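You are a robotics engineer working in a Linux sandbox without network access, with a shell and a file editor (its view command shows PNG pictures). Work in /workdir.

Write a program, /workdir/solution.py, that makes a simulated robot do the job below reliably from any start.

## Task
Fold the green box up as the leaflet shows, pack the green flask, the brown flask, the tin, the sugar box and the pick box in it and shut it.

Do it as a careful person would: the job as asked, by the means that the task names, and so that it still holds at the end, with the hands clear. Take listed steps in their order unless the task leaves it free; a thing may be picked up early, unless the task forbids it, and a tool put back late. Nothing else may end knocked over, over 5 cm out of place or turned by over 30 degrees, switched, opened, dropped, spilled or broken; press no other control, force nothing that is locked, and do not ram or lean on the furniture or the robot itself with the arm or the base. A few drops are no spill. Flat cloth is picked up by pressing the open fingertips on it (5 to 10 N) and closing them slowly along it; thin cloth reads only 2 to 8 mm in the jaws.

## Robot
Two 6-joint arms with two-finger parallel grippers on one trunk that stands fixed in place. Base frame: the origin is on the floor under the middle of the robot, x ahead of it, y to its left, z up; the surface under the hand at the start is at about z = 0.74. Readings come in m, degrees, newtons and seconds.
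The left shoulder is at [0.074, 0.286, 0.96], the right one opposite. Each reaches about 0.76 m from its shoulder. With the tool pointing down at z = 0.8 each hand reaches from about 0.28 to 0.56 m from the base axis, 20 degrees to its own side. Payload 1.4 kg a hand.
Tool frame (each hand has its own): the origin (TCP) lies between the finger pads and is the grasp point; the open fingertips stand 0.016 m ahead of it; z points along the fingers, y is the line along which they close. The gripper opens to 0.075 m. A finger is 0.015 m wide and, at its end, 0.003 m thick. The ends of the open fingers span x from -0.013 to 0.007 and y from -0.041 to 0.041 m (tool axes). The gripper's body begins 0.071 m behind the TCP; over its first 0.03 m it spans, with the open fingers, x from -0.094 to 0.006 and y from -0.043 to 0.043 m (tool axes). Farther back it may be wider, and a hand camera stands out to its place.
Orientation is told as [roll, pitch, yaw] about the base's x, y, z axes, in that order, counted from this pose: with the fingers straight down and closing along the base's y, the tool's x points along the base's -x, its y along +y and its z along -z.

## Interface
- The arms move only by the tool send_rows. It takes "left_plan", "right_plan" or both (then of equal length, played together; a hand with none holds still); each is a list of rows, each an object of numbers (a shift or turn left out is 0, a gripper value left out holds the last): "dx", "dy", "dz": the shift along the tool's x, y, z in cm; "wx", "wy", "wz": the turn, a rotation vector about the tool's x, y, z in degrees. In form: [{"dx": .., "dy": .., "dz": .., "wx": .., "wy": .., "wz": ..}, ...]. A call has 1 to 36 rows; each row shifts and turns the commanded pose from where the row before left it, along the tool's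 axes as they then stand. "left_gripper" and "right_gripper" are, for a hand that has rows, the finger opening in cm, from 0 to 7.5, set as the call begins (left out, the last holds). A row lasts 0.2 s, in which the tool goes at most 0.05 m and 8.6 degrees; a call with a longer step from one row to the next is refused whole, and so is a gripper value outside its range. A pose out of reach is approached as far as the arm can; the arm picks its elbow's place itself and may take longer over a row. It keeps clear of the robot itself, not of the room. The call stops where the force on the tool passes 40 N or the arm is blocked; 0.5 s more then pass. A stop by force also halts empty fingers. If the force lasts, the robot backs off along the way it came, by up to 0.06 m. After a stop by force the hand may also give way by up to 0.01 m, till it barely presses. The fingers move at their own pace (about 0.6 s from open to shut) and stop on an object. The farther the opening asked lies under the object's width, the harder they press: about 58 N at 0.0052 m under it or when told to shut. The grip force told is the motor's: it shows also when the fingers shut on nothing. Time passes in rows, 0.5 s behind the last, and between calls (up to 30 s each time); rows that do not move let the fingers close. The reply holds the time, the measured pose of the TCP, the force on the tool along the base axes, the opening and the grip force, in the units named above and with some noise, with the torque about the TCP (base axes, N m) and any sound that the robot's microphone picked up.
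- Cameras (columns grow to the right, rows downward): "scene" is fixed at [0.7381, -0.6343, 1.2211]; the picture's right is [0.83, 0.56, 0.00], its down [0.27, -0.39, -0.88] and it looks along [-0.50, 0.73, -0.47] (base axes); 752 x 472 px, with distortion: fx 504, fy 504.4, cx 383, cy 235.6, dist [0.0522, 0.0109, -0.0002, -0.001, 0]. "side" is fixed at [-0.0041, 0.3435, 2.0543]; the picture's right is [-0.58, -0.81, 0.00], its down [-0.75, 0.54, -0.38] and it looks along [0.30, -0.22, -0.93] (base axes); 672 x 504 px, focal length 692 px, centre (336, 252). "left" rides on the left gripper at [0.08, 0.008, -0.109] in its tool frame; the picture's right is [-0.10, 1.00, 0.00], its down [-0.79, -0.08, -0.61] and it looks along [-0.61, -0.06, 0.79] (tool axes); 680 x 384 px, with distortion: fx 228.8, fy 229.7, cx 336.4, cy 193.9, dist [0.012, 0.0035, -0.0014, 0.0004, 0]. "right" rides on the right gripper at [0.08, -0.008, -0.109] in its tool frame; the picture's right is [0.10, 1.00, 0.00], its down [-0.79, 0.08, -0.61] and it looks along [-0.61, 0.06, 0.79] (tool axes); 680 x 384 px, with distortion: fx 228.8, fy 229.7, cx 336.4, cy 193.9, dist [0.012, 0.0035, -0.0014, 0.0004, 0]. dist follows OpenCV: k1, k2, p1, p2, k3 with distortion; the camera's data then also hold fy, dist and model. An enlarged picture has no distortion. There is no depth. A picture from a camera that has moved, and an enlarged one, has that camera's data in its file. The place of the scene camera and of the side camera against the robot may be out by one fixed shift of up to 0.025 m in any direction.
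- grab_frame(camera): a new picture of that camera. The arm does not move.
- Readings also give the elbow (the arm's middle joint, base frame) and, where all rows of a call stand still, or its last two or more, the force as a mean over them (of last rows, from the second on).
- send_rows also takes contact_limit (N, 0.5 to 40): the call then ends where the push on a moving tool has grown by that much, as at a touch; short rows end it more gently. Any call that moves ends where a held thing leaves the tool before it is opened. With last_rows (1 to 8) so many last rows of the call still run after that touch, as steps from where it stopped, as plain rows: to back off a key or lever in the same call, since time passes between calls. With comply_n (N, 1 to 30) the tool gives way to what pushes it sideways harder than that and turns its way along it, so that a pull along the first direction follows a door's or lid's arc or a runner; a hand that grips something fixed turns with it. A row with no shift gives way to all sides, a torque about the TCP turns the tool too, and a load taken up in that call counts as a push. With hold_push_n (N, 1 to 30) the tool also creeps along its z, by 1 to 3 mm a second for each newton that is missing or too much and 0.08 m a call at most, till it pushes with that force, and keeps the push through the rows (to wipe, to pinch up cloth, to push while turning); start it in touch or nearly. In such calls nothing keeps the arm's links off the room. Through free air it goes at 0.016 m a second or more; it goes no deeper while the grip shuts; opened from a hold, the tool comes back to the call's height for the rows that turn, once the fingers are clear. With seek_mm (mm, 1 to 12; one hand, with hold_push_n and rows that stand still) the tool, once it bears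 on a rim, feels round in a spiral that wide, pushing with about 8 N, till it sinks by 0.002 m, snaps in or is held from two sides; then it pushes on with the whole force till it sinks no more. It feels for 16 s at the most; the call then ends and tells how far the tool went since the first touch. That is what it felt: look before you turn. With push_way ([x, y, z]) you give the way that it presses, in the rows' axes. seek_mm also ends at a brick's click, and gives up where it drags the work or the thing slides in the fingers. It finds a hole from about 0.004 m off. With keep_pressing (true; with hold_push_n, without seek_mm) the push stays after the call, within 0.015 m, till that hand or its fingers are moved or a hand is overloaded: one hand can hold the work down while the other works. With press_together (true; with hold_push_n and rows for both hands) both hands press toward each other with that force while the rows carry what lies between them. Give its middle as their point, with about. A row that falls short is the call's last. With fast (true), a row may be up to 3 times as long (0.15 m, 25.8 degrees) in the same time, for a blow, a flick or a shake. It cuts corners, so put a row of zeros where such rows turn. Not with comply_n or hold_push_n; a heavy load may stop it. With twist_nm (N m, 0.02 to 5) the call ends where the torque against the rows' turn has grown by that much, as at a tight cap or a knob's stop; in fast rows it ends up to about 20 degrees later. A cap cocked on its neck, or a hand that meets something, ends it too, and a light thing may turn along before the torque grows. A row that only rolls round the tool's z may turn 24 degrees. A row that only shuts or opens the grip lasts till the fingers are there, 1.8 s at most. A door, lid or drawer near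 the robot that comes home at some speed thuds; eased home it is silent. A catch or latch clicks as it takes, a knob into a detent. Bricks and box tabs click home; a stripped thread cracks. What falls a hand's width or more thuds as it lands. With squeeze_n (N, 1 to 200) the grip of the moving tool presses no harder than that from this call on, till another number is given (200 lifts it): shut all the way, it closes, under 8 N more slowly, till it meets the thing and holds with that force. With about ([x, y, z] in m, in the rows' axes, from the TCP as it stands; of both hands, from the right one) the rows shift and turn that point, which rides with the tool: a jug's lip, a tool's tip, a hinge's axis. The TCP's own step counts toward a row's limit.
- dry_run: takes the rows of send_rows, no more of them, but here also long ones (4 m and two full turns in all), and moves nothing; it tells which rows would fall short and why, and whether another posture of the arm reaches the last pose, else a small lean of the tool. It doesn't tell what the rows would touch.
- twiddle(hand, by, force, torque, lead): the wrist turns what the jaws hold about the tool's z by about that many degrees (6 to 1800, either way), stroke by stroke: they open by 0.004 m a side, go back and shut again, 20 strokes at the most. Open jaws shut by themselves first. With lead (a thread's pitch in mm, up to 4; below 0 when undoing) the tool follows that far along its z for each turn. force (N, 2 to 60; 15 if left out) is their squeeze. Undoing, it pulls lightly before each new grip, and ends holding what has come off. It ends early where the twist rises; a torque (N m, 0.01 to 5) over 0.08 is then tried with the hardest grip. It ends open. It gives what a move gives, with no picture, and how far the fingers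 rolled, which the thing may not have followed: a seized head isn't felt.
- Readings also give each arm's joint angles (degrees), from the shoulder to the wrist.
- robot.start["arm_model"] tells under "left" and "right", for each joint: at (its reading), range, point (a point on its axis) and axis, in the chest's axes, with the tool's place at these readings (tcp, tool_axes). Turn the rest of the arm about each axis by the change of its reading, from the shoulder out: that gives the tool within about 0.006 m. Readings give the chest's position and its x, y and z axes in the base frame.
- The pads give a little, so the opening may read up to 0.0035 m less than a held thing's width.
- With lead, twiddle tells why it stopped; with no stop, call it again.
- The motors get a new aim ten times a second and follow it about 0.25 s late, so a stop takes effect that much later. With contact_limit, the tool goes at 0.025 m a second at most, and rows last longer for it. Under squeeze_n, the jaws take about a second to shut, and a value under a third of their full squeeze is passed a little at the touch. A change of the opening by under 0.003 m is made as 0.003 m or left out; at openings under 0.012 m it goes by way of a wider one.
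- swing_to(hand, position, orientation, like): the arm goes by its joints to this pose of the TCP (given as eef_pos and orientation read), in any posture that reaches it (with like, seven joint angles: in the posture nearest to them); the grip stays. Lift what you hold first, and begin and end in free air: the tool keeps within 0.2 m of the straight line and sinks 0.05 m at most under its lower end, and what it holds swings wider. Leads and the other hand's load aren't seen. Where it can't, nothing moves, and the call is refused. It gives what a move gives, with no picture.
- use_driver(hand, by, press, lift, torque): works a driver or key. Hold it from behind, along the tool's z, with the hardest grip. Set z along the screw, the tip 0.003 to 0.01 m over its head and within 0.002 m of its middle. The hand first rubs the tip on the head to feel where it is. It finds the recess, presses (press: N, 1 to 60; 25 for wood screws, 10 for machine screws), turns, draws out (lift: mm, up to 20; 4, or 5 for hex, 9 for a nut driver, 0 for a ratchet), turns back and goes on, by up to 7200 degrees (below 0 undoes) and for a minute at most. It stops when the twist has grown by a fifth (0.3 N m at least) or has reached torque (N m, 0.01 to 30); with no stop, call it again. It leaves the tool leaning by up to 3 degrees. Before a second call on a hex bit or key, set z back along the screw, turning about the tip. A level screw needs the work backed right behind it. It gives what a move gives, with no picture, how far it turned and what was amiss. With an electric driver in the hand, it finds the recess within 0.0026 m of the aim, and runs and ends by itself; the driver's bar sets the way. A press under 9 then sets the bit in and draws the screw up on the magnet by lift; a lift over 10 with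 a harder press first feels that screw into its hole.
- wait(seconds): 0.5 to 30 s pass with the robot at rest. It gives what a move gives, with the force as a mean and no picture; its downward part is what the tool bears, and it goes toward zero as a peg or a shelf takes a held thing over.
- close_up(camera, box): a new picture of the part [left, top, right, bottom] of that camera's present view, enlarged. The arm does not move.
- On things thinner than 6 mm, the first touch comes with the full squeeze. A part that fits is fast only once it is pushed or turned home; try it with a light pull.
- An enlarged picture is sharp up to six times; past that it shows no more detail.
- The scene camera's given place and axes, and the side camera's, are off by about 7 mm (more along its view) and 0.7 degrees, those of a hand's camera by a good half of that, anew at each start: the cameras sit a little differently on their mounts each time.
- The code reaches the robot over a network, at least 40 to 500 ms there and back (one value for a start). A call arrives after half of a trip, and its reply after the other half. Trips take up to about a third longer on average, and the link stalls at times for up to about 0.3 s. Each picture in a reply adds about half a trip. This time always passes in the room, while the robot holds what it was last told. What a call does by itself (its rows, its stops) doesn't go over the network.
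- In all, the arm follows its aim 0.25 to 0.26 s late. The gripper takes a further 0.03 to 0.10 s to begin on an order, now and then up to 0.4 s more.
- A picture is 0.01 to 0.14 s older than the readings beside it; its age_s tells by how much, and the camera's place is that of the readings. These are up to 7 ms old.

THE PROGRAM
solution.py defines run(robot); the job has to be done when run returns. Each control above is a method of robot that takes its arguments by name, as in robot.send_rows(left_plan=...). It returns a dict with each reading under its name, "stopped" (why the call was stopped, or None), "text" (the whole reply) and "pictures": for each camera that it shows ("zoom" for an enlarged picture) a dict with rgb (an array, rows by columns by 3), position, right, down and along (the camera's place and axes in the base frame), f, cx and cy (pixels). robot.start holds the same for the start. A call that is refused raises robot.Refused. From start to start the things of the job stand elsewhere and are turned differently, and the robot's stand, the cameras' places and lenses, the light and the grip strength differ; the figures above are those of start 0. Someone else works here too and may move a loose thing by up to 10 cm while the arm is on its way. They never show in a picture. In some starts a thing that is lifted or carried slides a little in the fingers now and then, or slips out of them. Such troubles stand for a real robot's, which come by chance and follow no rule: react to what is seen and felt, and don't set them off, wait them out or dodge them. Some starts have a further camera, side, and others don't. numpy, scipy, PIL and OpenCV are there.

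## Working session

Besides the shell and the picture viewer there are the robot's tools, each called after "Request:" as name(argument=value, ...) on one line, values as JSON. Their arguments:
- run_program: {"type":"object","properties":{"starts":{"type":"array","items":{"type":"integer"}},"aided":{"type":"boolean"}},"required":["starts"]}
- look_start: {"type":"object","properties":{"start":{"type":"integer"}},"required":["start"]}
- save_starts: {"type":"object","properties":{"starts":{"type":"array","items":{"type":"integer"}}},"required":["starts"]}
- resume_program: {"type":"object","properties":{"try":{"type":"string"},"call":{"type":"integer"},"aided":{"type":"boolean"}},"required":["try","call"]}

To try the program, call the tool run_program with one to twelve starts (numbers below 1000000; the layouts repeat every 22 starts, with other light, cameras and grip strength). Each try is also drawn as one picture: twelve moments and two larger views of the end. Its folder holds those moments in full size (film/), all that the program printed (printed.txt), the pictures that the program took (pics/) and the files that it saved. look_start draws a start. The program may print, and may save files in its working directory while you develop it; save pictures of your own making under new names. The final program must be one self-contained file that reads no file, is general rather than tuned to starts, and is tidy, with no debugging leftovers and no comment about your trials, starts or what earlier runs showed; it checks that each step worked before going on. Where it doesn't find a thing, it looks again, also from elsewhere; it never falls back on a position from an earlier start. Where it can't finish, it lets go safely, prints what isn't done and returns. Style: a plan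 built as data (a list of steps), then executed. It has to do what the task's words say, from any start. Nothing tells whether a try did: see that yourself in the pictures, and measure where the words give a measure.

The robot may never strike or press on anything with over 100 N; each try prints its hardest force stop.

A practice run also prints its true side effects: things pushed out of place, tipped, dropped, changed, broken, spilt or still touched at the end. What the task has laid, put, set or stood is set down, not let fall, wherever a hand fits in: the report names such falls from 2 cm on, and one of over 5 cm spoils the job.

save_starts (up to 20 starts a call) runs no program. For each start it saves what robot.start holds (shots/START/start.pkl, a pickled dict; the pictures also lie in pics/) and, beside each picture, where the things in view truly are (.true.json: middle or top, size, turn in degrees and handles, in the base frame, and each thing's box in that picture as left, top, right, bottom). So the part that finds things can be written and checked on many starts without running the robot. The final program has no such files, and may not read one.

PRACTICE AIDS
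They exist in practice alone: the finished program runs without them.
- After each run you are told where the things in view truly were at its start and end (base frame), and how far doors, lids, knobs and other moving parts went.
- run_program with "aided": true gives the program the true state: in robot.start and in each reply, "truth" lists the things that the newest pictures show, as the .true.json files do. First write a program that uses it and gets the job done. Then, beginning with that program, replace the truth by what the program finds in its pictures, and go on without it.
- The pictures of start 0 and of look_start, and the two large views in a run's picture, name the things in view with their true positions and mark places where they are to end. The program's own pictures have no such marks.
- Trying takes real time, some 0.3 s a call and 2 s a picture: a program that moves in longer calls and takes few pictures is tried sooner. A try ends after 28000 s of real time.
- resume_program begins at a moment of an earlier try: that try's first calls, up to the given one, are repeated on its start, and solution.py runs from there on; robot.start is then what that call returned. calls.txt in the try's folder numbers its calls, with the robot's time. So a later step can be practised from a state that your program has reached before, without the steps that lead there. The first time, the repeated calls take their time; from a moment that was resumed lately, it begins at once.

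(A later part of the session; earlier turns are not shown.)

```bash
cd /workdir && cat src/h_packing.py src/i_plan.py
```

```text
# ---------------------------------------------------------------- packing
# The tray is turned with its lid away from the robot, so that the goods can be carried low.

PACKING = .26, 80         # the tray's y and yaw
SHUTTING = .28, 0
HANDOVER = .045           # the y at which the right hand lays a good down for the left one
# Each good's place in the tray, and how far the hand leans away from the side wall there. The tin lies beside
# the brown flask's neck, where there is room for a finger; v is given for that neck toward the front.
SLOTS = {"green flask": (.066, .004, -9), "brown flask": (.016, .004, 0), "tin": (-.031, .031, 0),
         "sugar box": (-.033, -.032, 0), "pick box": (-.075, 0, 9)}
ROOM = np.array([[-.099, -.08], [.099, .066]])        # what the wings and the flap leave free
INNER_WALLS = np.array([(.105, .0725, 0), (-.105, .0725, 0), (-.105, -.077, 0), (.105, -.077, 0)])
CARRY = {"right": .055, "left": .088}                 # the fingertips' height over the table
HOVER = .06
BESIDE, AHEAD = (.45, -.25), (.4, .2)
LOOKOUTS = [*(("right", BESIDE, tip_pose(attitude(*lean), (x, y, .96))) for x, y, lean in (
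    (.42, -.26, (180, -5)), (.3, -.26, (180, 5)), (.5, -.26, (180, -20)), (.4, -.4, (270,)), (.4, -.12, (270, 0, -10)))),
            ("left", AHEAD, tip_pose(attitude(180, -5), (.42, .15, .98))), ("left", AHEAD, tip_pose(attitude(180, 5), (.3, .2, .98))),
            ("scene", BESIDE, None), ("scene", AHEAD, None)]
# A grasp: the hand's pose in the good's frame as it takes the good and as it lays it, its opening,
# and the room that is left round the fingers.
Grasp = namedtuple("Grasp", "take lay opening gap")


def finger_points(opening):
    """Points on the outside of the fingers' ends, in the tool's frame."""
    return TIP + np.array([(x, s * (opening / 2 + y), -up) for s in (-1, 1) for up in (0, .011, .025, .04)
                           for x in (.006, -up / 2, -.007 - up) for y in (0, .003 + up / 3)])


class Packer(Folder):
    """Packs the goods: the right hand lays each down between the arms, and the left one takes it on from there."""

    def __init__(self, robot):
        super().__init__(robot)
        self.lying, self.missed, self.gripped = {}, [], 0

    def handover(self):
        return planar(max(.36, self.room[0] + .06), HANDOVER, TABLE, 180)

    def spot(self, camera, near, span, *wanted):
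        """The poses of the goods that a new picture shows within span of a place."""
        found = {name: X for name, (X, _) in find_goods(self.sight(camera), near, span, self.B, wanted).items()}
        self.lying.update(found)
        return found

    def glimpses(self, name):
        """Where a good seems to lie: where it was last seen, then as seen from one place after another."""
        if name in self.lying:
            yield self.lying.pop(name)
        for camera, near, lookout in LOOKOUTS:
            if lookout is not None:
                self.park("left" if camera == "right" else "right")
                self.travel(camera, self.eased(camera, lookout), 0)
            if name in self.spot(camera, near, .28, name):
                yield self.lying.pop(name)

    def gap(self, P, X, others):
        """How far the points P keep from the other goods, and from the tray's walls on the side on which X lies."""
        Q = apply(inv(self.B), P)
        beyond = outside(INNER_WALLS, Q[Q[:, 2] < HEM[2]])
        gaps = [-beyond if outside(INNER_WALLS, apply(inv(self.B), X[:3, 3])) < 0 else beyond - .01]
        for name, Y in others.items():
            Q = apply(inv(Y), P)
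            gaps.append(outside(GOODS[name].outline, Q[Q[:, 2] < GOODS[name].height]))
        return min(np.concatenate(gaps), default=1)

    @staticmethod
    def stacked(name, X, others):
        """X, raised as far as the good lies on others."""
        P = apply(X, np.vstack([GOODS[name].outline * share for share in (0, .4, .7)]))
        above = np.any([outside(GOODS[other].outline, apply(inv(Y), P)) < -.002 for other, Y in others.items()], 0)
        return shifted(X, min(.018, .045 * np.mean(above)) * UP)

    def grasp_for(self, h, name, X, to, others, shunned):
        """The grasp with room for the fingers that the arm reaches best both at X and with its camera along the x of to."""
        good, options = GOODS[name], []
        spins = range(0, 360, 30 if good.round else 90 if good.length < .06 and h == "right" else 180)
        for roll in (0, 4, -4, 8, -8, 12, -12):
            for spin, tilt in itertools.product(spins, range(-36, 21, 4)):
                R, width = attitude(spin) @ rot((0, 1, 0), tilt), good.across(spin)
                take = tip_pose(R @ rot((1, 0, 0), roll), (good.hold, 0, .007 + .0002 * abs(roll)))
                lay = planar(0, 0, 0, -spin) @ tip_pose(R, (good.hold, 0, .007))
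                reached = [self.arm[h].joints_for(shifted(T, .025 * UP)) for T in (X @ take, to @ lay)]
                margin = min(min(m, q[2] - 30) for q, m in reached)
                for spare in (.024, .016, .01):
                    gap = self.gap(apply(X @ take, finger_points(width + spare)), X, others)
                    if gap > .002:
                        break
                cost = (abs(tilt + 8) + 4 * abs(roll) + 2000 * (width - good.width) + 10 * max(0, 6 - margin) - .1 * margin
                        + 500 * (.024 - spare) + 4000 * max(0, .002 - gap) + .03 * apart(self.goal(h), X @ take)[1]
                        + 25 * sum(apart(T, X @ take)[1] < 15 for T in shunned))
                options.append((cost, Grasp(take, lay, width + spare, gap)))
            if min(cost for cost, _ in options) < 4 * abs(roll) + 16:
                break
        return min(options, key=lambda option: option[0])[1]

    def shove(self, h, name, X, grasp, others, anyhow):
        """Draws a good into the open with the shut fingertips pressed on its top; tells its new pose, or None."""
        good = GOODS[name]
        rim = apply(X, np.vstack([good.outline, (good.outline + np.roll(good.outline, 1, 0)) / 2])) * [1, 1, 0] + FLOOR * UP

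        def room(shift):
            return min(.03, self.gap(rim + shift, X, others))

        shifts = [far * rot(UP, angle)[:, 0] for far in (.012, .024, .04) for angle in range(0, 360, 30)]
        shift = max(shifts, key=lambda d: room(d) + .5 * room(d / 2) + .02 * d @ unit((self.handover() - X)[:3, 3]))
        if room(shift) < room(0) + .004 and not anyhow:
            return None
        T = tip_pose(rot(np.cross(UP, shift), 8) @ (X @ grasp.take)[:3, :3], apply(X, (good.hold, 0, good.height)))
        T, push = self.eased(h, T), -5 * UP + 2 * unit(shift)
        self.go({h: [Way(shifted(T, .05 * UP), rest=2)]}, {h: 0}, squeeze_n=200)
        self.go({h: [Way(T, speed=.04), Way(force=-5 * UP, rest=1), Way(shifted(T, shift), push, .03, rest=1), Way(),
                     Way(shifted(T, shift + .05 * UP))]})
        return shifted(X, shift)

    def hover(self, h, name, X, to):
        """Brings the open hand over the good that seems to lie at X; tells its pose and the grasp, or None if it is not there."""
        shunned = self.missed
        grasp, stuck = self.grasp_for(h, name, X, to, {}, shunned), len(shunned) % 3 == 2
        for _ in range(6):
            T = X @ grasp.take
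            self.missed = shunned + [T]
            low = X[0, 3] < self.B[0, 3] + .05 or X[1, 3] < 0
            self.travel(h, self.eased(h, shifted(T, HOVER * UP)), grasp.opening, CARRY[h] if low else None)
            others = self.spot(h, X[:2, 3], .12, name)
            if name not in others:
                self.missed = shunned
                return None
            others = {**{other: self.B @ Y for other, Y in self.packed.items()}, **others}
            X = self.stacked(name, others.pop(name), others)
            grasp = self.grasp_for(h, name, X, to, others, shunned)
            moved = self.shove(h, name, X, grasp, others, stuck) if stuck or grasp.gap < -.003 else None
            if moved is not None:
                X, stuck = moved, False
            elif apart(X @ grasp.take, T)[0] < .025 and apart(X @ grasp.take, T)[1] < 20:
                break
        return X, grasp

    def take_up(self, h, name, X, grasp):
        good, T = GOODS[name], X @ grasp.take
        self.go({h: [Way(self.eased(h, shifted(T, HOVER * UP)), speed=.05), Way(shifted(T, .025 * UP), speed=.05)]}, {h: grasp.opening})
        self.settle(h)
        self.go({h: [Way(T, speed=.04)]})
        if (self.now(h) - self.goal(h))[2, 3] > .008:
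            raise Trouble(f"the fingers do not get round the {name}")
        self.go({h: [Way(rest=6)]}, {h: 0}, squeeze_n=good.squeeze)
        if not good.height - .006 < self.width(h) < grasp.opening - .003:
            raise Trouble(f"the {name} is not between the fingers")
        self.carried, self.gripped, self.missed = (h, name, inv(grasp.take)), self.width(h), []

    def holds(self):
        """Whether the carried good is still between the fingers."""
        return self.width(self.carried[0]) > self.gripped - .009

    def carry(self, T):
        h = self.carried[0]
        self.travel(h, shifted(T, UP * (TABLE + CARRY[h] - apply(T, TIP)[2])), height=CARRY[h])

    def lay(self, T):
        """Sets the carried good down from above, with the hand at T."""
        h, name, _ = self.carried
        self.go({h: [Way(shifted(T, .028 * UP), speed=.06)]})
        self.settle(h)
        self.go({h: [Way(T, speed=.03), Way(force=-1.5 * UP, rest=1)]})
        if not self.holds():
            raise Trouble(f"the {name} has slipped from the fingers")
        self.let_go()
        self.go({h: [Way(rest=2), Way(shifted(T, .03 * UP), speed=.04), Way(shifted(T, .07 * UP))]},
                {h: self.width(h) + .007}, squeeze_n=200)

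    def let_go(self):
        """Notes that the carried good now lies about under the hand."""
        (h, name, X), self.carried = self.carried, None
        X = self.now(h) @ X
        self.lying[name] = planar(X[0, 3], X[1, 3], TABLE, yaw_of(X))

    def hand_over(self):
        """Lays the carried good down between the arms."""
        G = inv(self.carried[2])
        T = self.handover() @ planar(0, 0, 0, -np.degrees(np.arctan2(G[1, 0], G[0, 0]))) @ G
        self.carry(T)
        self.lay(T)

    def slot(self, name):
        """A good's place in the tray, its x toward the front wall."""
        u, v, lean = SLOTS[name]
        neck = np.sign(self.packed["brown flask"][1, 0]) if "brown flask" in self.packed else 1
        return self.B @ pose(rot((0, 1, 0), lean) @ rot(UP, 90), (u, v * neck - .003, THICK / 2 + abs(lean) * .0003))

    def astray(self, *names):
        """Looks into the tray, from two sides if need be; tells the goods that it does not see lie clear of the walls."""
        for view in ("walls", "whole"):
            self.survey(view)
            for name, X in self.spot("left", self.B[:2, 3], .1, *names).items():
                outline = apply(inv(self.B) @ X, GOODS[name].outline)[:, :2]
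                if name in names and (ROOM[0] < outline).all() and (outline < ROOM[1]).all():
                    self.packed[name], names = inv(self.B) @ X, [other for other in names if other != name]
            if not names:
                break
        return names

    def pack(self, name):
        self.packed.pop(name, None)
        self.station("middle", *PACKING)
        for X in self.glimpses(name):
            if X[1, 3] < HANDOVER - .04:
                if self.goal("left")[1, 3] < .2:
                    self.park("left")
                found = self.hover("right", name, X, self.handover())
                if found is None:
                    continue
                self.take_up("right", name, *found)
                self.hand_over()
                X = self.lying[name]
            self.park("right")
            found = self.hover("left", name, X, self.slot(name))
            if found is not None:
                self.take_up("left", name, *found)
                self.carry(self.slot(name) @ found[1].lay)
                if not self.look("left", search=True):
                    raise Trouble("the box is not where it was")
                self.carry(self.slot(name) @ found[1].lay)
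                self.lay(self.slot(name) @ found[1].lay)
                if self.astray(name):
                    raise Trouble(f"the {name} does not lie well in the box")
                return
        raise Trouble(f"the {name} is not to be seen")

    def check_goods(self):
        """Turns the tray back for shutting and sees that all goods lie well in it."""
        self.station("middle", *SHUTTING)
        for name in self.astray(*GOODS):
            self.pack(name)
            raise Trouble(f"the {name} had to be packed anew")

    def on_lid(self, angle, press=0, radius=.09, speed=.08, rest=0):
        """The right hand's way to where it holds the lid at an angle, with the back wall upright."""
        return Way(self.behind_lid(min(90, 88 + angle / 45), angle, radius), -press * UP, speed, rest=rest)

    def lid_held(self):
        """The lid's angle, as the right hand's fingertips on it tell it."""
        _, v, z = apply(inv(self.B) @ self.now("right"), TIP) - PANELS["back"].at - .053 * UP
        return np.degrees(np.arctan2(v, z)) + 1

    def tuck_flap(self):
        """Pushes the lid over with the right hand; the left one backs the box, then bends the flap in and leads it down."""
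        def guide(v, z):
            return Way(tip_pose(attitude(180, 0, 30), (0, v, z)), speed=.06)

        def on_flap(lid, flap, gap=0, push=0, rest=0):
            F = frames(np.eye(4), {"back": 90, "lid": lid, "flap": flap})["flap"]
            tip = apply(F, PANELS["flap"].at - (0, .034, .0045 + gap))
            return guide(*tip[1:])._replace(force=F[:3, 2] * push, rest=rest)

        back, lid = self.angles["back"], self.angles["lid"]
        radius = .133 if lid < 25 else .05
        self.approach("left", guide(.103, .065).pose, 0)
        self.work("left", guide(.098, .03), guide(.087, .025))
        self.travel("right", self.B @ self.behind_lid(back, lid, radius, .025), 0)
        self.angles.update(back=50, lid=45)
        self.work("right", *(Way(self.behind_lid(a, lid, radius), speed=.08) for a in np.linspace(back, 88, 4)),
                  *(self.on_lid(a, 0, r) for a, r in np.linspace((lid, radius), (max(lid, 52), .09), 5)[1:]))
        self.go({"left": self.placed([guide(.11, .035), guide(.112, .11)]),
                 "right": self.placed([self.on_lid(63, 3, speed=.05)])})
        lid = (63 + self.lid_held()) / 2
        self.work("left", on_flap(lid, 60, .015), *(on_flap(lid, a, push=p) for a, p in np.linspace((65, 0), (104, 3), 4)))
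        for push in (4, 5.5, 7, 9):
            way = on_flap(lid, 110, push=push, rest=2)
            self.go({"left": self.placed([way]), "right": self.placed([self.on_lid(63, 2.5 + .3 * push)])})
            if (inv(self.B) @ self.now("left") - way.pose)[1, 3] < .002:
                break
        angles = np.linspace((lid, 110, 63), (77, 106, 77), 9)[1:]
        self.go({"left": self.placed([on_flap(a, b, push=push) for a, b, _ in angles]),
                 "right": self.placed([self.on_lid(a, 4) for *_, a in angles])})
        for press in (5, 8, 11):
            self.work("right", self.on_lid(81, press, speed=.03, rest=2))
            if self.lid_held() > 79:
                break
        self.go({"left": self.placed([guide(.088, .066), guide(.11, .12)]), "right": self.placed([self.on_lid(81, 5)])})

    def shut_lid(self):
        """Tucks the flap in and presses the lid down: lightly at first, since a flap that has stayed outside would bend."""
        self.station("middle", *SHUTTING)
        tucked = self.angles["lid"] > 70
        if tucked:
            self.travel("right", self.B @ self.behind_lid(self.angles["back"], self.angles["lid"], .09, .02), 0)
            self.work("right", Way(self.behind_lid(self.angles["back"], 88, .09), -8 * UP, .04))
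        else:
            self.tuck_flap()
        self.work("right", self.on_lid(90, 14 if tucked else 5, speed=.03, rest=3))
        self.dwell(6)
        self.work("right", Way(), Way(self.behind_lid(90, 90, .09, .06)))
        self.angles.update(back=89, lid=91, flap=88)
        self.park("right")
        self.dwell(5)
        self.survey("whole", "back", "lid")
        if self.angles["back"] + self.angles["lid"] < 176:
            raise Trouble("the lid is not down")

# ---------------------------------------------------------------- the plan

# A step names its action, the view in which it is checked, the least angles that its folds must show there,
# and how often it may be begun.
Step = namedtuple("Step", "what action arguments view least tries", defaults=((), "whole", {}, 4))
EARS = ("far front ear", "near front ear", "near back ear", "far back ear")
PLAN = [
    Step("find the blank and calibrate the arms", Packer.set_up),
    *(Step(f"fold the {side} side up", Packer.fold, (side,), "walls", {side: 74}) for side in ("far", "near")),
    Step("lift the edge of the inner wall", Packer.lift_edge, ("top",), "whole", {"top": LIFTED}),
    *(Step(f"turn the {ear} in", Packer.fold_ear, (ear,), "walls", {ear: 74}) for ear in EARS),
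    Step("crease the top of the front wall", Packer.crease_top, (), "whole", {"top": 38}),
    Step("bend the inner wall over", Packer.fold, ("top",), "whole", {"top": 55}),
    Step("roll the front wall in and lock it", Packer.lock_front, (), "whole", {"front": 80}),
    *(Step(f"press the {ear} square", Packer.square_ear, (ear,), "walls", {ear: 78}) for ear in EARS[2:]),
    *(Step(f"fold the {wing} in", Packer.fold, (wing,), "wings", {wing: 76}) for wing in ("far wing", "near wing")),
    Step("fold the flap in", Packer.fold, ("flap",), "flap", {"flap": 55}),
    Step("fold the back wall up", Packer.fold_back, (), "whole", {"back": 15}),
    Step("raise the lid", Packer.raise_lid, (), "whole", {"back": 33, "lid": -9}),
    *(Step(f"pack the {name}", Packer.pack, (name,), "walls", tries=9) for name in GOODS),
    Step("see that all the goods lie in the box", Packer.check_goods, (), "walls", tries=6),
    Step("shut the lid", Packer.shut_lid, (), "whole", {"back": 82, "lid": 84}, 5)]


class Job(Packer):
    """Carries out steps, beginning each anew when it goes wrong."""

    def back_off(self):
        """Lays down what is carried, lets go and takes the hands away, upward first."""
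        self.braced = {}
        try:
            if self.carried and self.holds():
                self.hand_over()
        except (Trouble, self.robot.Refused) as trouble:
            print(f"Laying down: {trouble}")
        if self.carried:
            self.let_go()
        for h in HANDS:
            try:
                clear = self.eased(h, shifted(self.goal(h), .05 * UP * (self.goal(h)[2, 3] < TABLE + .15)))
                self.go({h: [Way(rest=2), Way(clear, speed=.06)]}, {h: self.width(h) + .02}, squeeze_n=200)
                self.park(h)
                self.anchor(h)
            except (Trouble, self.robot.Refused) as trouble:
                print(f"Backing off: {trouble}")

    def carry_out(self, step):
        for attempt in range(step.tries):
            try:
                if attempt:
                    self.back_off()
                    if step is not PLAN[0]:
                        self.survey(step.view, *step.least)
                step.action(self, *step.arguments)
                if all(self.angles[name] >= least for name, least in step.least.items()):
                    return True
                raise Trouble("the fold does not stay")
            except (Trouble, self.robot.Refused) as trouble:
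                print(f"Trying to {step.what}: {trouble}")
                self.body += .012 * ("body" in str(trouble))
        return False


def run(robot):
    job = Job(robot)
    for i, step in enumerate(PLAN):
        if not job.carry_out(step):
            print("Not done: " + "; ".join(step.what for step in PLAN[i:]))
            break
    job.back_off()
```

```bash
cd /workdir && cat dev/rig.py && cat src/b_box.py
```

```text
# ======== dev rig
import pickle, sys, time, traceback, os
def true_name(n): return n[10:].replace("left", "far").replace("right", "near").replace("lid wing", "wing").replace("lid flap", "flap").replace(" side", "").replace("wall top", "top").replace(" wall", "")
def short(n): return "".join(w[0] for w in n.split()).upper() if " " in n else n
class Proxy:
    def __init__(s, robot): s.r, s.n, s.start, s.Refused, s.truth = robot, 0, robot.start, robot.Refused, robot.start.get("truth", [])
    def __getattr__(s, name):
        def call(**a):
            s.n += 1; r = getattr(s.r, name)(**a); s.truth = r.get("truth", []); return r
        return call
DROPS = {}
_find = find_goods
def find_goods(sight, *a): sight.found = _find(sight, *a); return sight.found
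class Rig(Job):
    off = None
    def __init__(s, robot):
        super().__init__(Proxy(robot)); s.told = {}; s.shots = []; s.out = open("trace.txt", "w"); s.tB = None; s.tA = {}; s.tG = {}
    def say(s, *a):
        st = [f for f in traceback.extract_stack() if f.name not in ("say", "send", "take", "go", "work", "travel", "call", "look", "sight", "dwell", "<genexpr>", "<lambda>", "note")]
        print(s.robot.n, st[-1].name, *a, file=s.out, flush=True)
    def truth(s):
        for t in s.robot.truth:
            if t["name"] == "green box": s.tB = planar(*t["centre"][:2], FLOOR, t["yaw"] + 180); s.tilt = t["tilt"]
            elif "now" in t and t["name"].startswith("green box"): s.tA[true_name(t["name"])] = t["now"]
            elif t["name"] in GOODS: s.tG[t["name"]] = t
        new = {k: round(v) for k, v in s.tA.items() if abs(v - s.told.get(k, 0)) > 1.6}; s.told.update(new); box = ""
        if s.off is not None and s.tB is not None:
            D = inv(s.B) @ s.off @ s.tB; box = "box %.0f %.0f %.0f%s" % (*D[:2, 3] * 1000, yaw_of(D), " t%d" % s.tilt if s.tilt > 1 else "")
        return box + " " + " ".join("%s=%d" % (short(k), v) for k, v in new.items())
    def send(s, poses, options): s.moved = list(poses); return super().send(poses, options)
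    def take(s, reply):
        super().take(reply); h = s.moved[0]; I = inv(s.B) if s.B is not None else np.eye(4); at = s.load[h][3:]; p = apply(I @ s.now(h), at); r = lambda v: " ".join("%.0f" % x for x in v)
        s.say(h[0].upper(), r(p * 1000), "e", r((p - apply(I @ s.goal(h), at)) * 1000), "F", r(I[:3, :3] @ s.felt(h)) if not reply["stopped"] else "-", "w%.0f/%.0f" % (s.width(h) * 1000, reply[h + "_gripper_force"]), s.truth(), reply.get("heard") or "", reply["stopped"] or "")
    def spot(s, camera, near, span, *wanted):
        F = super().spot(camera, near, span, *wanted); s.shots[-1].update(near=near, span=span, wanted=wanted); out = []
        for name, X in F.items():
            t = s.tG.get(name); e = "@%.0f,%.0f" % tuple(X[:2, 3] * 1000); g = GOODS[name]; turn = 360 if g.flask else 1 if g.round else 180
            if t and s.off is not None: D = inv(X) @ s.off @ planar(*t["centre"], t["yaw"]); e = "(%.0f %.0f z%.0f y%.0f)" % (*D[:2, 3] * 1000, (D[2, 3] - g.height / 2) * 1000, (yaw_of(D) + turn / 2) % turn - turn / 2)
            out.append("%s%.0f%s" % (name[0], s.last_sight.found[name][1] * 100, e))
        s.say("SPOT", camera, *out); return F
    def take_up(s, h, name, X, grasp):
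        s.say("GRASP", h, name, np.round(apply(inv(s.B), X[:3, 3]) * 1000), "yaw %.0f" % yaw_of(inv(s.B) @ X), "open %.0f gap %.0f" % (grasp.opening * 1000, grasp.gap * 1000), np.round((inv(s.B) @ X @ grasp.take)[:3, 2], 2)); super().take_up(h, name, X, grasp)
    def lay(s, T):
        h, name, X = s.carried
        if h == "left" and DROPS.get(name):
            u, v, yaw = DROPS[name].pop(0); s.carry(s.B @ planar(u, v, 0, 90 + yaw) @ inv(s.slot(name)) @ T); s.let_go(); s.go({h: [Way(rest=4)]}, {h: .07}, squeeze_n=200); raise Trouble("test drop")
        super().lay(T)
    def sight(s, camera, goods_hide=False):
        si = super().sight(camera, goods_hide); s.truth_text = s.truth(); s.last_sight = si
        s.shots.append(dict(n=s.robot.n, camera=camera, picture={k: v for k, v in si.picture.items() if k != "rgb"}, C=si.C, hands=[(s.now(h), s.width(h)) for h in HANDS], packed=dict(s.packed), carried=s.carried, B=s.B, angles=dict(s.angles), tB=None if s.off is None or s.tB is None else s.off @ s.tB, tA=dict(s.tA), tG=dict(s.tG), off=s.off, by=[f.name for f in traceback.extract_stack()[-5:-1]]))
        fit = si.fit; si.fits = []
        def logged(*a, **k): si.fits.append(fit(*a, **k)); return si.fits[-1]
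        si.fit = logged; return si
    def look(s, h, changed=(), search=False):
        ok = super().look(h, changed, search); fits = s.last_sight.fits; f = next((f for f in fits if f.place is s.B), max(fits, key=lambda f: f.merit)); s.shots[-1].update(changed=changed, search=search)
        s.say("LOOK" if ok else "BADLOOK", "n%d s%.2f c%.2f k%d" % (f.count, f.share, f.cover, len(fits)), *["%s:%.0f~%.1f/%.0f" % (short(n), f.angles[n], f.doubt[n], s.tA.get(n, -99)) for n in changed], "B %.0f %.0f %.0f" % (*s.B[:2, 3] * 1000, yaw_of(s.B)), s.truth(), s.truth_text.split(" ", 4)[-1] if s.off is not None else "")
        return ok
    def learn(s, h, T):
        n = len(s.arm[h].seen); super().learn(h, T); A = s.arm[h]
        s.say("LEARN", h, "fail" if len(A.seen) == n else "%.1fmm %.1fdeg" % tuple(np.multiply(apart(s.last_sight.C, A.seen[-1][2]), (1000, 1))))
    def mark(s, name):
        d = {k: v for k, v in s.__dict__.items() if k not in ("robot", "reply", "shots", "out", "last_sight")}; d["arm"] = {h: a.__dict__ for h, a in s.arm.items()}; d["calls"] = s.robot.n; d["reply"] = {k: v for k, v in s.reply.items() if k != "pictures"}
        pickle.dump(d, open("ck_%s.pkl" % name, "wb")); s.say("CK", name)
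    def restore(s, path):
        d = pickle.load(open(path, "rb"))
        for h, a in d.pop("arm").items(): s.arm[h].__dict__.update(a)
        s.robot.n = d.pop("calls"); s.__dict__.update(d); s.robot.start = {**s.robot.start, "pictures": dict.fromkeys(("scene", "left", "right"))}
def run(robot):
    global RESUME, FIRST, DROPS
    if robot.start["time_s"] < 1 and RESUME: RESUME, FIRST, DROPS = None, 0, {}
    g = Rig(robot); t0 = time.time(); notes = []
    try:
        if RESUME: g.restore("/workdir/runs/" + RESUME)
        for i, step in list(enumerate(PLAN))[FIRST:LAST]:
            g.say("STEP", i, step.what); ok = g.carry_out(step._replace(tries=step.tries - 1))
            if i == 0 and g.tB is not None: g.off = g.B @ inv(g.tB); g.say("ARMS", *[np.round(a.x[:9], 1) for a in g.arm.values()], np.round(g.room, 3))
            notes += ["%s=%.0f" % (short(n), g.tA.get(n, -99)) for n in step.least]
            if not ok: print("GAVE UP at", i); break
            g.mark(i + 1)
        if LAST is None or LAST >= len(PLAN): g.back_off()
    except Exception as e: print("CRASH", repr(e), [(t.name, t.lineno) for t in traceback.extract_tb(e.__traceback__)][-4:])
    print(*notes, "calls", g.robot.n, "sim %.0f real %.0f" % (g.reply["time_s"], time.time() - t0)); pickle.dump(g.shots, open("shots.pkl", "wb"))
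# ---------------------------------------------------------------- the box
# Its frame lies in the middle of the base: u runs away from the robot, v toward the front wall.

THICK = .0028
SET = .58         # the share of a bend that stays
Panel = namedtuple("Panel", "parent at axis outline")


def make_panels():
    """The blank's panels, from their measures in mm: each with its crease and its outline."""
    def both(half):
        return half + [(-u, v) for u, v in half[::-1]]

    table = {
        "base": (None, (0, 0), (0, 0), both([(106.4, -81.6), (106.4, 81.8)])),
        "front": ("base", (0, 81.8), (1, 0), both([(107.8, 81.8), (107.8, 135)])),
        "top": ("front", (0, 135), (1, 0), both([(103.6, 135), (103.6, 142)])),
        "inner": ("top", (0, 142), (1, 0),
                  both([(103.3, 142), (100.3, 192.2), (77, 192.2), (74.5, 195.5), (44, 195.5), (41.5, 192.2)])),
        "back": ("base", (0, -81.6), (-1, 0), both([(106.4, -134.6), (106.4, -81.6)])),
        "lid": ("back", (0, -134.6), (-1, 0), both([(102.4, -287.5), (102.4, -134.6)])),
        "flap": ("lid", (0, -287.5), (-1, 0), both([(85.3, -331.5), (98, -287.5)]))}
    wall = [(106.4, -78.3), (159.5, -78.3), (159.5, 78.3), (106.4, 78.3)]
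    ear = [(110, 78.3), (157.5, 78.3), (157.5, 118), (147.5, 138), (110, 138)]
    wing = [(101.9, -280.7), (146.8, -262), (146.8, -189.5), (137.5, -171), (129, -158), (120, -148.8),
            (110.5, -142.8), (101.9, -140.8)]
    for side, s in (("far", 1), ("near", -1)):
        def mirrored(points, t=1):
            return [(s * u, t * v) for u, v in points][::s * t]
        table[side] = ("base", (s * 106.4, 0), (0, -s), mirrored(wall))
        table[side + " front ear"] = (side, (s * 133, 78.3), (1, 0), mirrored(ear))
        table[side + " back ear"] = (side, (s * 133, -78.3), (-1, 0), mirrored(ear, -1))
        table[side + " wing"] = ("lid", (s * 101.9, -211), (0, -s), mirrored(wing))
    return {name: Panel(parent, np.array([*at, 0]) / 1000, np.array([*axis, 0.]),
                        np.array([(u, v, 0) for u, v in outline]) / 1000)
            for name, (parent, at, axis, outline) in table.items()}


PANELS = make_panels()
NAMES = list(PANELS)
FLAT = dict.fromkeys(NAMES[1:], 0.)


def frames(B, angles):
    """The pose of each panel of a box that stands at B."""
    F = {"base": B}
    for name in NAMES[1:]:
        panel = PANELS[name]
        F[name] = F[panel.parent] @ hinged(panel.axis, angles.get(name, 0), panel.at)
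    return F


def hangs_on(name, other):
    return name is not None and (name == other or hangs_on(PANELS[name].parent, other))


def inside(outline, P):
    a, b = outline[:, None], np.roll(outline, -1, 0)[:, None]
    x, y = P[None, :, 0], P[None, :, 1]
    at = (b[..., 0] - a[..., 0]) * (y - a[..., 1]) / (b[..., 1] - a[..., 1] + 1e-12) + a[..., 0]
    return (((a[..., 1] > y) != (b[..., 1] > y)) & (x < at)).sum(0) % 2 == 1


def outside(outline, P):
    """How far each of the points P lies outside a convex, counter-clockwise outline; below 0 inside it."""
    out = np.array([unit(np.cross(b - a, UP)) for a, b in zip(outline, np.roll(outline, -1, 0))])
    return (P @ out.T - (outline * out).sum(1)).max(-1)


def first_hit(F, eye, P):
    """Where the rays from eye through the points P first meet a panel, as a share of the way to P."""
    first = np.full(len(P), np.inf)
    for name, panel in PANELS.items():
        I = inv(F[name])
        e = apply(I, eye)
        d = apply(I, P) - e
        t = -e[2] / np.where(np.abs(d[:, 2]) < 1e-9, 1e-9, d[:, 2])
        first = np.where((t > 0) & (t < first) & inside(panel.outline, e + d * t[:, None]), t, first)
    return first


class Marks:
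    """Points along the panels' outlines and on their faces, to compare with a picture."""

    def __init__(self):
        edge, face = [], []
        for i, (name, panel) in enumerate(PANELS.items()):
            joined = [p.outline for n, p in PANELS.items() if n == panel.parent or p.parent == name]
            for a, b in zip(panel.outline, np.roll(panel.outline, -1, 0)):
                count, along = round(np.linalg.norm(b - a) / .006), unit(b - a)
                out = np.cross(along, UP)
                for s in (np.arange(count) + .5) / count if count > 1 else ():
                    p = a + (b - a) * s
                    edge.append((i, *p, *along, *out, not any(inside(o, p[None] + out * .005)[0] for o in joined)))
            low, high = panel.outline.min(0), panel.outline.max(0)
            grid = np.array([(u, v, 0) for u in np.arange(low[0] + .007, high[0] - .004, .013)
                             for v in np.arange(low[1] + .007, high[1] - .004, .013)]).reshape(-1, 3)
            face += [(i, *p) for p in grid[inside(panel.outline, grid)]]
        edge, face = np.array(edge), np.array(face)
        self.panel, self.cut = edge[:, 0].astype(int), edge[:, 10] > 0
        self.front_ear, self.back_ear = (np.array([ear in name for name in NAMES])[self.panel] for ear in ("front ear", "back ear"))
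        self.point, self.along, self.out = edge[:, 1:4], edge[:, 4:7], edge[:, 7:10]
        self.face_panel, self.face = face[:, 0].astype(int), face[:, 1:]
        self.hangs = np.array([[hangs_on(name, other) for other in NAMES] for name in NAMES])

    def faces(self, F):
        T = np.array([F[name] for name in NAMES])[self.face_panel]
        return np.einsum("nij,nj->ni", T[:, :3, :3], self.face) + T[:, :3, 3]


MARKS = Marks()


class Crease:
    """A panel's crease as it lies in the room, at a place along it."""

    def __init__(self, F, name, along):
        panel = PANELS[name]
        parent, flat = F[panel.parent], np.cross(UP, panel.axis)
        self.length = ((panel.outline - panel.at) @ flat).max()
        self.at = apply(parent, np.where(panel.axis != 0, along, panel.at))
        self.flat, self.up, self.axis = (parent[:3, :3] @ d for d in (flat, UP, panel.axis))

    def out(self, angle):
        """The direction from the crease along the panel, folded by that angle."""
        return rot(self.axis, angle) @ self.flat

    def inward(self, angle):
        """The direction in which the panel folds on."""
        return rot(self.axis, angle) @ self.up
```

```bash
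cd /workdir && for s in 11 15 18 19 21 12; do echo "=== $s"; awk '/STEP 8 /{p=1} /STEP 9 /{p=0} p' runs/082_start$s/trace.txt | cut -c1-170 | head -$([ $s = 12 ] && echo 22 || echo 30); done; cat runs/082_start19/printed.txt runs/082_start21/printed.txt
```

```text
=== 11
193 run STEP 8 crease the top of the front wall
194 approach L -26 191 25 e -1 3 -2 F 0 -0 0 w30/0 box 1 -2 -1   
195 approach LOOK n190 s0.84 c0.95 k1 B 422 348 0 box -9 -1 0  
196 approach L -20 196 24 e 5 8 -3 F -1 -1 0 w30/0 box -9 -1 0   
197 settle L -21 195 24 e 4 7 -4 F -1 -1 0 w30/0 box -9 -1 0   
198 settle L -22 191 22 e 3 3 -5 F -1 -0 2 w30/0 box -9 -1 0   
199 crease_top L -24 145 3 e 1 1 3 F -0 -5 -6 w30/1 box -9 -1 0 t3 front=6 top=20 inner=8  
200 crease_top L -24 134 0 e 1 -8 0 F -1 -4 -8 w13/6 box -9 -1 0 front=9 top=31 inner=13  
201 crease_top L -23 131 5 e 2 -6 4 F -1 0 -10 w9/38 box -9 -1 0 top=47 inner=5  
202 crease_top L -27 126 76 e -2 -11 -1 F -0 2 -0 w24/2 box -9 -4 0 t16 lid=8 front=6 top=33 inner=8  
203 survey L -48 -12 213 e 22 18 3 F -2 -3 -2 w2/53 box -24 -50 4 t70 lid=0 top=19 inner=1  
204 survey BADLOOK n135 s0.50 c0.84 k10 top:107~1.5/19 B 422 348 0 box -24 -50 4 t70  t70 
205 survey L 44 7 215 e 44 -23 5 F - w10/44 box 55 -83 -32 t58 NW=13 lid=9 front=4 top=29 inner=7  stopped in row 15 (left hand): the arm was blocked; the commanded pose 
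206 back_off L 37 13 215 e -7 7 -0 F 0 -2 -0 w30/0 box 24 -56 -22 t9 NW=0 NBE=85 lid=-2 back=19 inner=4  
207 park L -125 147 213 e -3 25 15 F 3 -2 -11 w30/0 box 24 -56 -22 t9   
208 anchor L -135 124 200 e -13 2 2 F 2 -1 -0 w30/0 box 24 -56 -22 t9   
209 back_off R -50 -275 66 e 4 1 -9 F -1 -2 8 w20/0 box 24 -55 -22   
210 park R -98 -645 206 e -4 3 -3 F -2 0 1 w20/0 box 24 -55 -22 front=1 top=22  
211 anchor R -100 -652 211 e -6 -4 3 F -0 1 -2 w20/0 box 24 -55 -22   
212 survey L -69 -29 209 e 1 1 -1 F -0 -0 0 w0/36 box 24 -55 -22   
213 survey BADLOOK n143 s0.54 c0.96 k10 top:33~6.4/22 B 422 348 0 box 24 -55 -22  
214 survey L 0 31 212 e 0 1 2 F 0 0 -2 w0/35 box 24 -55 -22   
215 survey LOOK n175 s0.82 c0.95 k10 top:26~2.1/22 B 446 297 -21 box 1 -3 -0  
216 approach L -3 -1 22 e -3 -1 1 F 0 0 -1 w75/0 box 1 -3 -0   
217 approach LOOK n38 s0.56 c0.98 k1 B 446 292 -22 box -1 0 -0  
218 approach L -3 -0 21 e -3 -0 0 F 0 -0 1 w75/0 box -1 0 -0   
219 settle L 3 1 21 e 3 1 -0 F -0 0 -1 w75/0 box -1 0 -0   
220 settle L 2 -0 22 e 2 -0 1 F -0 0 -1 w75/0 box -1 0 -0   
221 drag L 0 -2 -1 e 0 -2 -3 F -0 0 -19 w75/0 box -1 0 -0   
222 drag L -19 23 3 e 15 -25 -28 F - w75/0 box -15 18 3 back=21  stopped in row 6 (left hand): the force on the tool passed its limit at 40 N (the readings are from after
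=== 15
188 run STEP 8 crease the top of the front wall
189 approach L -27 190 22 e -2 2 -5 F 0 0 4 w30/0 box 0 1 0   
190 approach LOOK n187 s0.79 c0.96 k1 B 425 345 1 box 0 1 0  
191 approach L -26 191 23 e -1 3 -5 F 0 0 3 w30/0 box 0 1 0   
192 settle L -23 191 26 e 2 3 -1 F -0 -0 2 w30/0 box 0 1 0   
193 settle L -25 188 28 e 0 0 1 F 0 0 0 w30/0 box 0 1 0   
194 crease_top L -19 146 4 e 6 2 4 F -0 -3 -2 w30/1 box 0 1 0 t3 back=2 front=6 top=10 inner=24  
195 crease_top L -19 137 5 e 6 -5 5 F - w14/0 box 0 1 0 top=26 inner=20  stopped in row 4 (left hand): the held thing left the tool; the commanded pose is now the measure
196 crease_top L -20 136 2 e 5 -6 2 F -1 -4 -9 w14/0 box 0 1 0   
197 crease_top L -20 133 5 e 5 -4 3 F -1 -0 -11 w9/40 box 0 1 0 back=0 top=48 inner=12  
198 crease_top L -23 136 76 e 2 -1 -0 F -0 0 0 w24/0 box 0 -2 0 t13 back=6 lid=7 front=3 top=25 inner=18  
199 survey L -40 2 224 e 30 32 14 F -3 -6 -8 w2/56 box -12 -42 3 t65 back=65 lid=0 front=7 top=18 inner=9  
200 survey BADLOOK n54 s0.27 c0.94 k10 top:55~2.8/18 B 425 345 1 box -12 -42 3 t65  t65 
201 survey L 60 21 220 e 60 -9 10 F - w15/51 box 60 -69 -26 t52 NW=6 lid=8 front=3 top=26 inner=20  stopped in row 15 (left hand): the arm was blocked; the commanded pose
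202 back_off L 49 25 218 e -12 4 -2 F 1 -1 -0 w35/0 box 56 -47 -24 t10 NW=1 NBE=83 back=15 lid=-2 inner=17  
203 park L -128 151 214 e -5 24 16 F 3 -3 -12 w35/0 box 56 -47 -24 t10   
204 anchor L -135 130 201 e -12 3 3 F 2 -1 -1 w35/0 box 56 -47 -24 t10   
205 back_off R -41 -264 65 e 4 0 -3 F -1 -1 4 w20/0 box 56 -46 -24 back=17  
206 park R -111 -642 211 e -3 1 3 F -1 0 -1 w20/0 box 56 -46 -24 front=1 top=22  
207 anchor R -115 -646 211 e -7 -3 3 F -0 1 -1 w20/0 box 56 -46 -24   
208 survey L -69 -29 211 e 1 1 1 F 0 -0 -1 w0/43 box 56 -46 -24   
209 survey LOOK n259 s0.86 c0.98 k10 top:42~4.6/22 B 477 300 -23 box 4 2 -0  
210 approach L -0 0 21 e -0 0 -0 F 0 0 -2 w75/0 box 4 2 -0 far=85  
211 approach BADLOOK n40 s0.52 c0.98 k1 B 477 300 -23 box 4 2 -0  
212 park L -233 89 202 e -4 0 3 F 1 -0 -1 w75/0 box 4 2 -0   
213 survey L -69 -31 211 e 1 -1 1 F -0 0 -2 w0/41 box 4 2 -0   
214 survey LOOK n279 s0.94 c0.97 k1 B 480 306 -23 box 4 -4 0  
215 park L -231 83 198 e -1 2 -1 F 0 -0 1 w0/41 box 4 -4 0   
216 approach L -0 -4 19 e -0 -4 -2 F -0 0 0 w75/0 box 4 -4 0   
217 approach L -0 -4 19 e -0 -4 -3 F -0 0 1 w75/0 box 4 -4 0   
=== 18
191 run STEP 8 crease the top of the front wall
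192 approach L -27 190 25 e -2 3 -2 F 0 -1 -2 w30/0 box 1 1 -0   
193 approach LOOK n179 s0.87 c0.97 k1 B 428 343 -0 box -2 1 -0  
194 approach L -25 190 27 e 0 3 0 F 0 -0 -0 w30/0 box -2 1 -0   
195 crease_top L -19 180 4 e 6 36 4 F -0 -10 -9 w31/3 box -2 1 -0 top=2  
196 crease_top L -19 175 10 e 6 33 10 F 0 -10 -14 w15/10 box -1 -1 -0 inner=24  
197 crease_top L -18 169 17 e 7 32 16 F -0 -7 -19 w11/34 box -1 -1 -0 inner=30  
198 crease_top L -19 144 80 e 6 7 4 F -1 -1 -3 w25/0 box -1 -3 -0 t12 lid=6 back=6 front=6 top=7 inner=21  
199 survey L -50 -5 215 e 20 25 5 F -2 -5 -1 w2/59 box -24 -21 4 t47 front=74 top=-2 inner=-22 FFE=87  
200 survey BADLOOK n32 s0.19 c0.90 k10 top:9~14.9/-2 B 428 343 -0 box -24 -21 4 t48  t48 
201 survey L 46 19 220 e 46 -11 10 F - w16/57 box 59 -61 -23 t41 NW=9 lid=9 front=40 top=7 inner=11  stopped in row 15 (left hand): the arm was blocked; the commanded pos
202 back_off L 42 21 219 e -4 2 -0 F 0 -0 0 w36/0 box 23 -53 -11 NW=0 NBE=85 lid=-3 back=8 top=4 inner=2  
203 park L -131 142 205 e -3 15 7 F 2 -2 -6 w36/0 box 23 -53 -11   
204 anchor L -138 129 201 e -10 2 2 F 2 -1 -1 w36/0 box 23 -53 -11   
205 back_off R -45 -272 63 e 3 0 -4 F -1 -0 1 w20/0 box 23 -54 -11   
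206 park R -98 -642 207 e -1 0 -1 F -0 0 1 w20/0 box 23 -54 -11 front=35  
207 anchor R -102 -645 208 e -5 -2 -1 F 0 1 1 w20/0 box 23 -54 -11   
208 survey L -70 -30 209 e -0 -0 -1 F -0 0 1 w0/46 box 23 -54 -11   
209 survey LOOK n230 s0.79 c0.96 k10 top:14~11.5/4 B 447 289 -11 box 4 -0 -0  
210 approach L -1 -1 22 e -1 -1 1 F 0 0 -2 w75/0 box 4 -0 -0   
211 approach BADLOOK n22 s0.34 c0.98 k1 B 447 289 -11 box 4 -0 -0  
212 park L -179 150 201 e 0 1 2 F -0 -0 -2 w75/0 box 4 -0 -0   
213 survey L -70 -33 210 e 0 -3 0 F -0 0 -0 w0/39 box 4 -0 -0   
214 survey LOOK n207 s0.73 c0.97 k1 B 450 290 -12 box 1 -1 0  
215 park L -183 147 199 e 0 1 0 F 0 0 -1 w0/39 box 1 -1 0   
216 approach L -3 -4 21 e -3 -4 0 F 0 0 0 w75/0 box 1 -1 0   
217 approach L -1 -4 21 e -1 -4 -1 F -0 0 1 w75/0 box 1 -1 0   
218 settle L -2 -1 20 e -2 -1 -1 F 0 0 1 w75/0 box 1 -1 0   
219 settle L 1 -1 21 e 1 -1 -0 F -0 0 -1 w75/0 box 1 -1 0   
220 drag L 1 -1 1 e 1 -1 0 F 0 0 -20 w74/0 box 1 -0 0   
=== 19
190 run STEP 8 crease the top of the front wall
191 approach L -31 187 26 e -6 -1 -1 F 1 1 6 w30/0 box -1 -1 -1   
192 approach LOOK n188 s0.86 c0.96 k1 B 422 344 3 box 2 1 -0  
193 approach L -27 189 27 e -2 1 0 F 1 1 3 w30/0 box 2 1 -0   
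194 settle L -27 187 28 e -2 -1 1 F 1 1 4 w30/0 box 2 1 -0   
195 crease_top L -19 146 3 e 6 2 3 F -0 -3 -0 w30/1 box 2 1 -0 t2 front=7 top=11 inner=22  
196 crease_top L -20 137 2 e 5 -5 2 F -0 -2 -3 w13/12 box 2 -0 -0 top=18 inner=28  
197 crease_top L -21 134 4 e 4 -3 2 F -1 0 -9 w7/44 box 2 -0 -0 front=4 top=51 inner=9  
198 crease_top L -23 135 81 e 2 -2 5 F -0 0 -1 w24/0 box 1 -3 -0 t14 lid=7 top=26 inner=15  
199 survey L -41 -2 228 e 29 28 18 F -4 -5 -11 w2/53 box -13 -45 4 t66 lid=0 front=6 top=18 inner=7  
200 survey BADLOOK n45 s0.17 c0.94 k10 top:104~1.7/18 B 422 344 3 box -13 -45 4 t66  t66 
201 survey L 51 16 220 e 51 -14 10 F - w17/49 box 57 -79 -26 t52 NW=9 lid=9 front=4 top=27 inner=17  stopped in row 15 (left hand): the arm was blocked; the commanded pos
202 back_off L 45 18 220 e -6 2 -0 F 0 -1 -0 w37/0 box 42 -58 -18 t9 NW=0 back=15 lid=-3 inner=14  
203 park L -115 153 208 e -0 20 10 F 1 -2 -9 w37/0 box 42 -58 -18 t9   
204 anchor L -125 137 201 e -11 4 3 F 2 -1 -1 w37/0 box 42 -58 -18 t9   
205 back_off R -50 -275 64 e 4 1 -5 F -1 -1 2 w20/0 box 44 -57 -18 back=17  
206 park R -135 -638 205 e -6 -1 -3 F -1 0 0 w20/0 box 44 -57 -18 front=0 top=23  
207 anchor R -139 -639 207 e -9 -2 -1 F -0 1 -0 w20/0 box 44 -57 -18   
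208 survey L -69 -29 213 e 1 1 3 F -0 -0 -3 w0/38 box 44 -57 -18   
209 survey LOOK n314 s0.94 c0.97 k10 top:39~3.1/23 B 465 292 -15 box 4 -1 -0  
210 approach L -3 -1 19 e -3 -1 -2 F 0 -0 2 w75/0 box 4 -1 -0 far=84  
211 approach LOOK n47 s0.65 c0.98 k1 B 467 291 -15 box 2 -1 -0  
212 approach L -2 0 20 e -2 0 -1 F 0 -0 2 w75/0 box 2 -1 -0   
213 drag L 1 -0 1 e 1 -0 0 F 0 0 -19 w75/0 box 2 -1 -0   
214 drag L -61 49 34 e 1 4 3 F 0 -0 1 w75/0 box -53 43 9 back=21 NFE=86  
215 survey L -3 10 84 e 2 4 1 F -0 -0 2 w75/0 box 3 3 -4   
216 survey L -72 -30 211 e -2 0 1 F 0 -0 -0 w0/36 box 3 3 -4   
217 survey LOOK n268 s0.91 c0.97 k1 B 422 352 -5 box 5 -5 -0  
218 brace R -23 -259 12 e -3 1 -1 F -0 -2 4 w0/41 box 4 -9 -0 t17   
219 brace R -30 -262 -1 e -10 -2 -2 F 1 -0 -20 w0/41 box 4 -11 -0 t20 lid=0  
=== 21
184 run STEP 8 crease the top of the front wall
185 approach L -26 189 27 e -1 0 -0 F 0 1 3 w30/0 box 1 -0 -1   
186 approach LOOK n183 s0.84 c0.95 k1 B 422 340 1 box 2 3 -0  
187 approach L -22 190 27 e 3 2 -0 F -0 0 2 w30/0 box 2 3 -0   
188 settle L -24 190 28 e 1 2 1 F -0 0 1 w30/0 box 2 3 -0   
189 crease_top L -20 148 4 e 5 4 4 F -0 -4 -4 w30/1 box 2 2 -0 t3 front=7 top=21 inner=9  
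190 crease_top L -22 137 2 e 3 -5 2 F -1 -3 -7 w13/7 box 2 3 -0 front=9 top=32 inner=13  
191 crease_top L -22 134 6 e 3 -3 5 F -1 -0 -10 w10/40 box 2 3 -0 top=49 inner=5  
192 crease_top L -24 129 78 e 1 -8 1 F -0 1 0 w22/2 box 2 -1 -0 t16 lid=8 front=6 top=34 inner=10  
193 survey L -43 -16 217 e 27 14 7 F -3 -3 -4 w2/51 box -11 -51 4 t73 lid=0 front=4 top=17 inner=1  
194 survey BADLOOK n140 s0.53 c0.83 k10 top:107~1.5/17 B 422 340 1 box -11 -51 4 t73  t73 
195 survey L 56 4 220 e 56 -26 10 F - w6/48 box 66 -83 -38 t62 NW=14 lid=8 top=29 inner=7  stopped in row 15 (left hand): the arm was blocked; the commanded pose is now t
196 back_off L 42 10 218 e -14 6 -2 F 1 -2 -0 w25/0 box 37 -69 -23 t13 NBE=85 NW=0 back=21 lid=-2 inner=5  
197 park L -131 152 216 e -11 20 17 F 3 -3 -12 w25/0 box 37 -69 -23 t13   
198 anchor L -133 135 201 e -13 3 2 F 2 -1 -1 w25/0 box 37 -69 -23 t13   
199 back_off R -45 -266 67 e 18 -12 -11 F -3 1 4 w20/0 box 38 -67 -23   
200 park R -111 -642 215 e -7 -4 6 F -1 1 -6 w20/0 box 38 -67 -23 front=1 top=23  
201 anchor R -111 -642 211 e -8 -4 2 F -0 1 -2 w20/0 box 38 -67 -23   
202 survey L -69 -29 213 e 1 1 3 F -0 -0 -2 w0/40 box 38 -67 -23   
203 survey BADLOOK n149 s0.47 c0.98 k10 top:34~9.4/23 B 422 340 1 box 38 -67 -23  
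204 survey L 1 30 212 e 1 -0 2 F 0 0 -1 w0/39 box 38 -67 -23   
205 survey LOOK n181 s0.84 c0.95 k10 top:30~1.8/23 B 462 277 -22 box 2 -4 -0  
206 approach L -2 -0 20 e -2 -0 -1 F 0 0 -0 w75/0 box 2 -4 -0   
207 approach LOOK n37 s0.57 c0.98 k1 B 461 275 -22 box 1 -1 0  
208 approach L 0 1 20 e 0 1 -2 F -0 -0 0 w75/0 box 1 -1 0   
209 drag L -0 -0 1 e -0 -0 -1 F -0 -0 -20 w75/0 box 1 -1 0   
210 drag L -58 61 34 e 3 5 3 F -0 -1 -2 w75/0 box -54 51 7 back=24  
211 survey L 1 12 87 e 5 4 3 F -0 -1 -2 w75/0 box 1 -0 -13   
212 survey L -70 -29 211 e -0 1 1 F -0 -0 -1 w0/34 box 1 -0 -13   
213 survey LOOK n141 s0.57 c0.97 k5 B 432 343 -15 box -2 -1 -0  
=== 12
190 run STEP 8 crease the top of the front wall
191 approach L -28 190 25 e -3 3 -2 F 0 -1 0 w30/0 box 1 -1 -1   
192 approach LOOK n187 s0.76 c0.95 k1 B 431 345 5 box -0 -1 -1  
193 approach L -26 189 26 e -1 1 -1 F 0 0 2 w30/0 box -0 -1 -1   
194 crease_top L -18 148 4 e 7 4 4 F -1 -4 -3 w30/2 box -0 -1 -1 t2 front=6 top=11 inner=20  
195 crease_top L -19 138 2 e 6 -4 2 F -1 -5 -10 w12/3 box -0 -1 -1 top=18 inner=28  
196 crease_top L -20 136 4 e 5 -1 3 F -1 -1 -11 w6/46 box -0 -1 -1 front=3 top=53 inner=7  
197 crease_top L -19 135 4 e 6 -2 3 F -0 -0 -7 w3/51 box -0 -1 -1 front=1 top=95 inner=23  
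198 crease_top L -19 135 4 e 6 -2 2 F -0 0 -8 w3/51 box -0 -1 -1 top=98  
199 crease_top L -24 138 5 e 1 1 -1 F -0 -0 3 w24/1 box -0 -1 -1 top=55 inner=14 FFE=83  
200 crease_top L -26 140 77 e -1 3 1 F -0 -0 2 w24/0 box -0 -1 -1   
201 survey L -72 -32 213 e -2 -2 3 F -0 0 -1 w0/40 box -0 -1 -1   
202 survey LOOK n263 s0.96 c0.95 k2 top:59~2.9/55 B 430 345 5 box 1 -0 -1  
202 mark CK 9
Trying to crease the top of the front wall: stopped in row 15 (left hand): the arm was blocked; the commanded pose is now the measured one
Trying to crease the top of the front wall: stopped in row 16 (left hand): the arm was blocked; the commanded pose is now the measured one
Trying to crease the top of the front wall: right hand out of reach, approached as far as the arm can: row 5 (row 5: the arm would meet the robot's body; short by 0.023 m and 4.0 degrees)
GAVE UP at 8
far=85 near=88 top=4 FFE=86 NFE=87 NBE=86 FBE=83 top=23 calls 256 sim 654 real 769
Trying to crease the top of the front wall: stopped in row 15 (left hand): the arm was blocked; the commanded pose is now the measured one
Trying to crease the top of the front wall: the box has been moved
Trying to crease the top of the front wall: the left hand does not reach so far
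GAVE UP at 8
far=86 near=87 top=11 FFE=86 NFE=85 NBE=86 FBE=83 top=22 calls 233 sim 681 real 782
```

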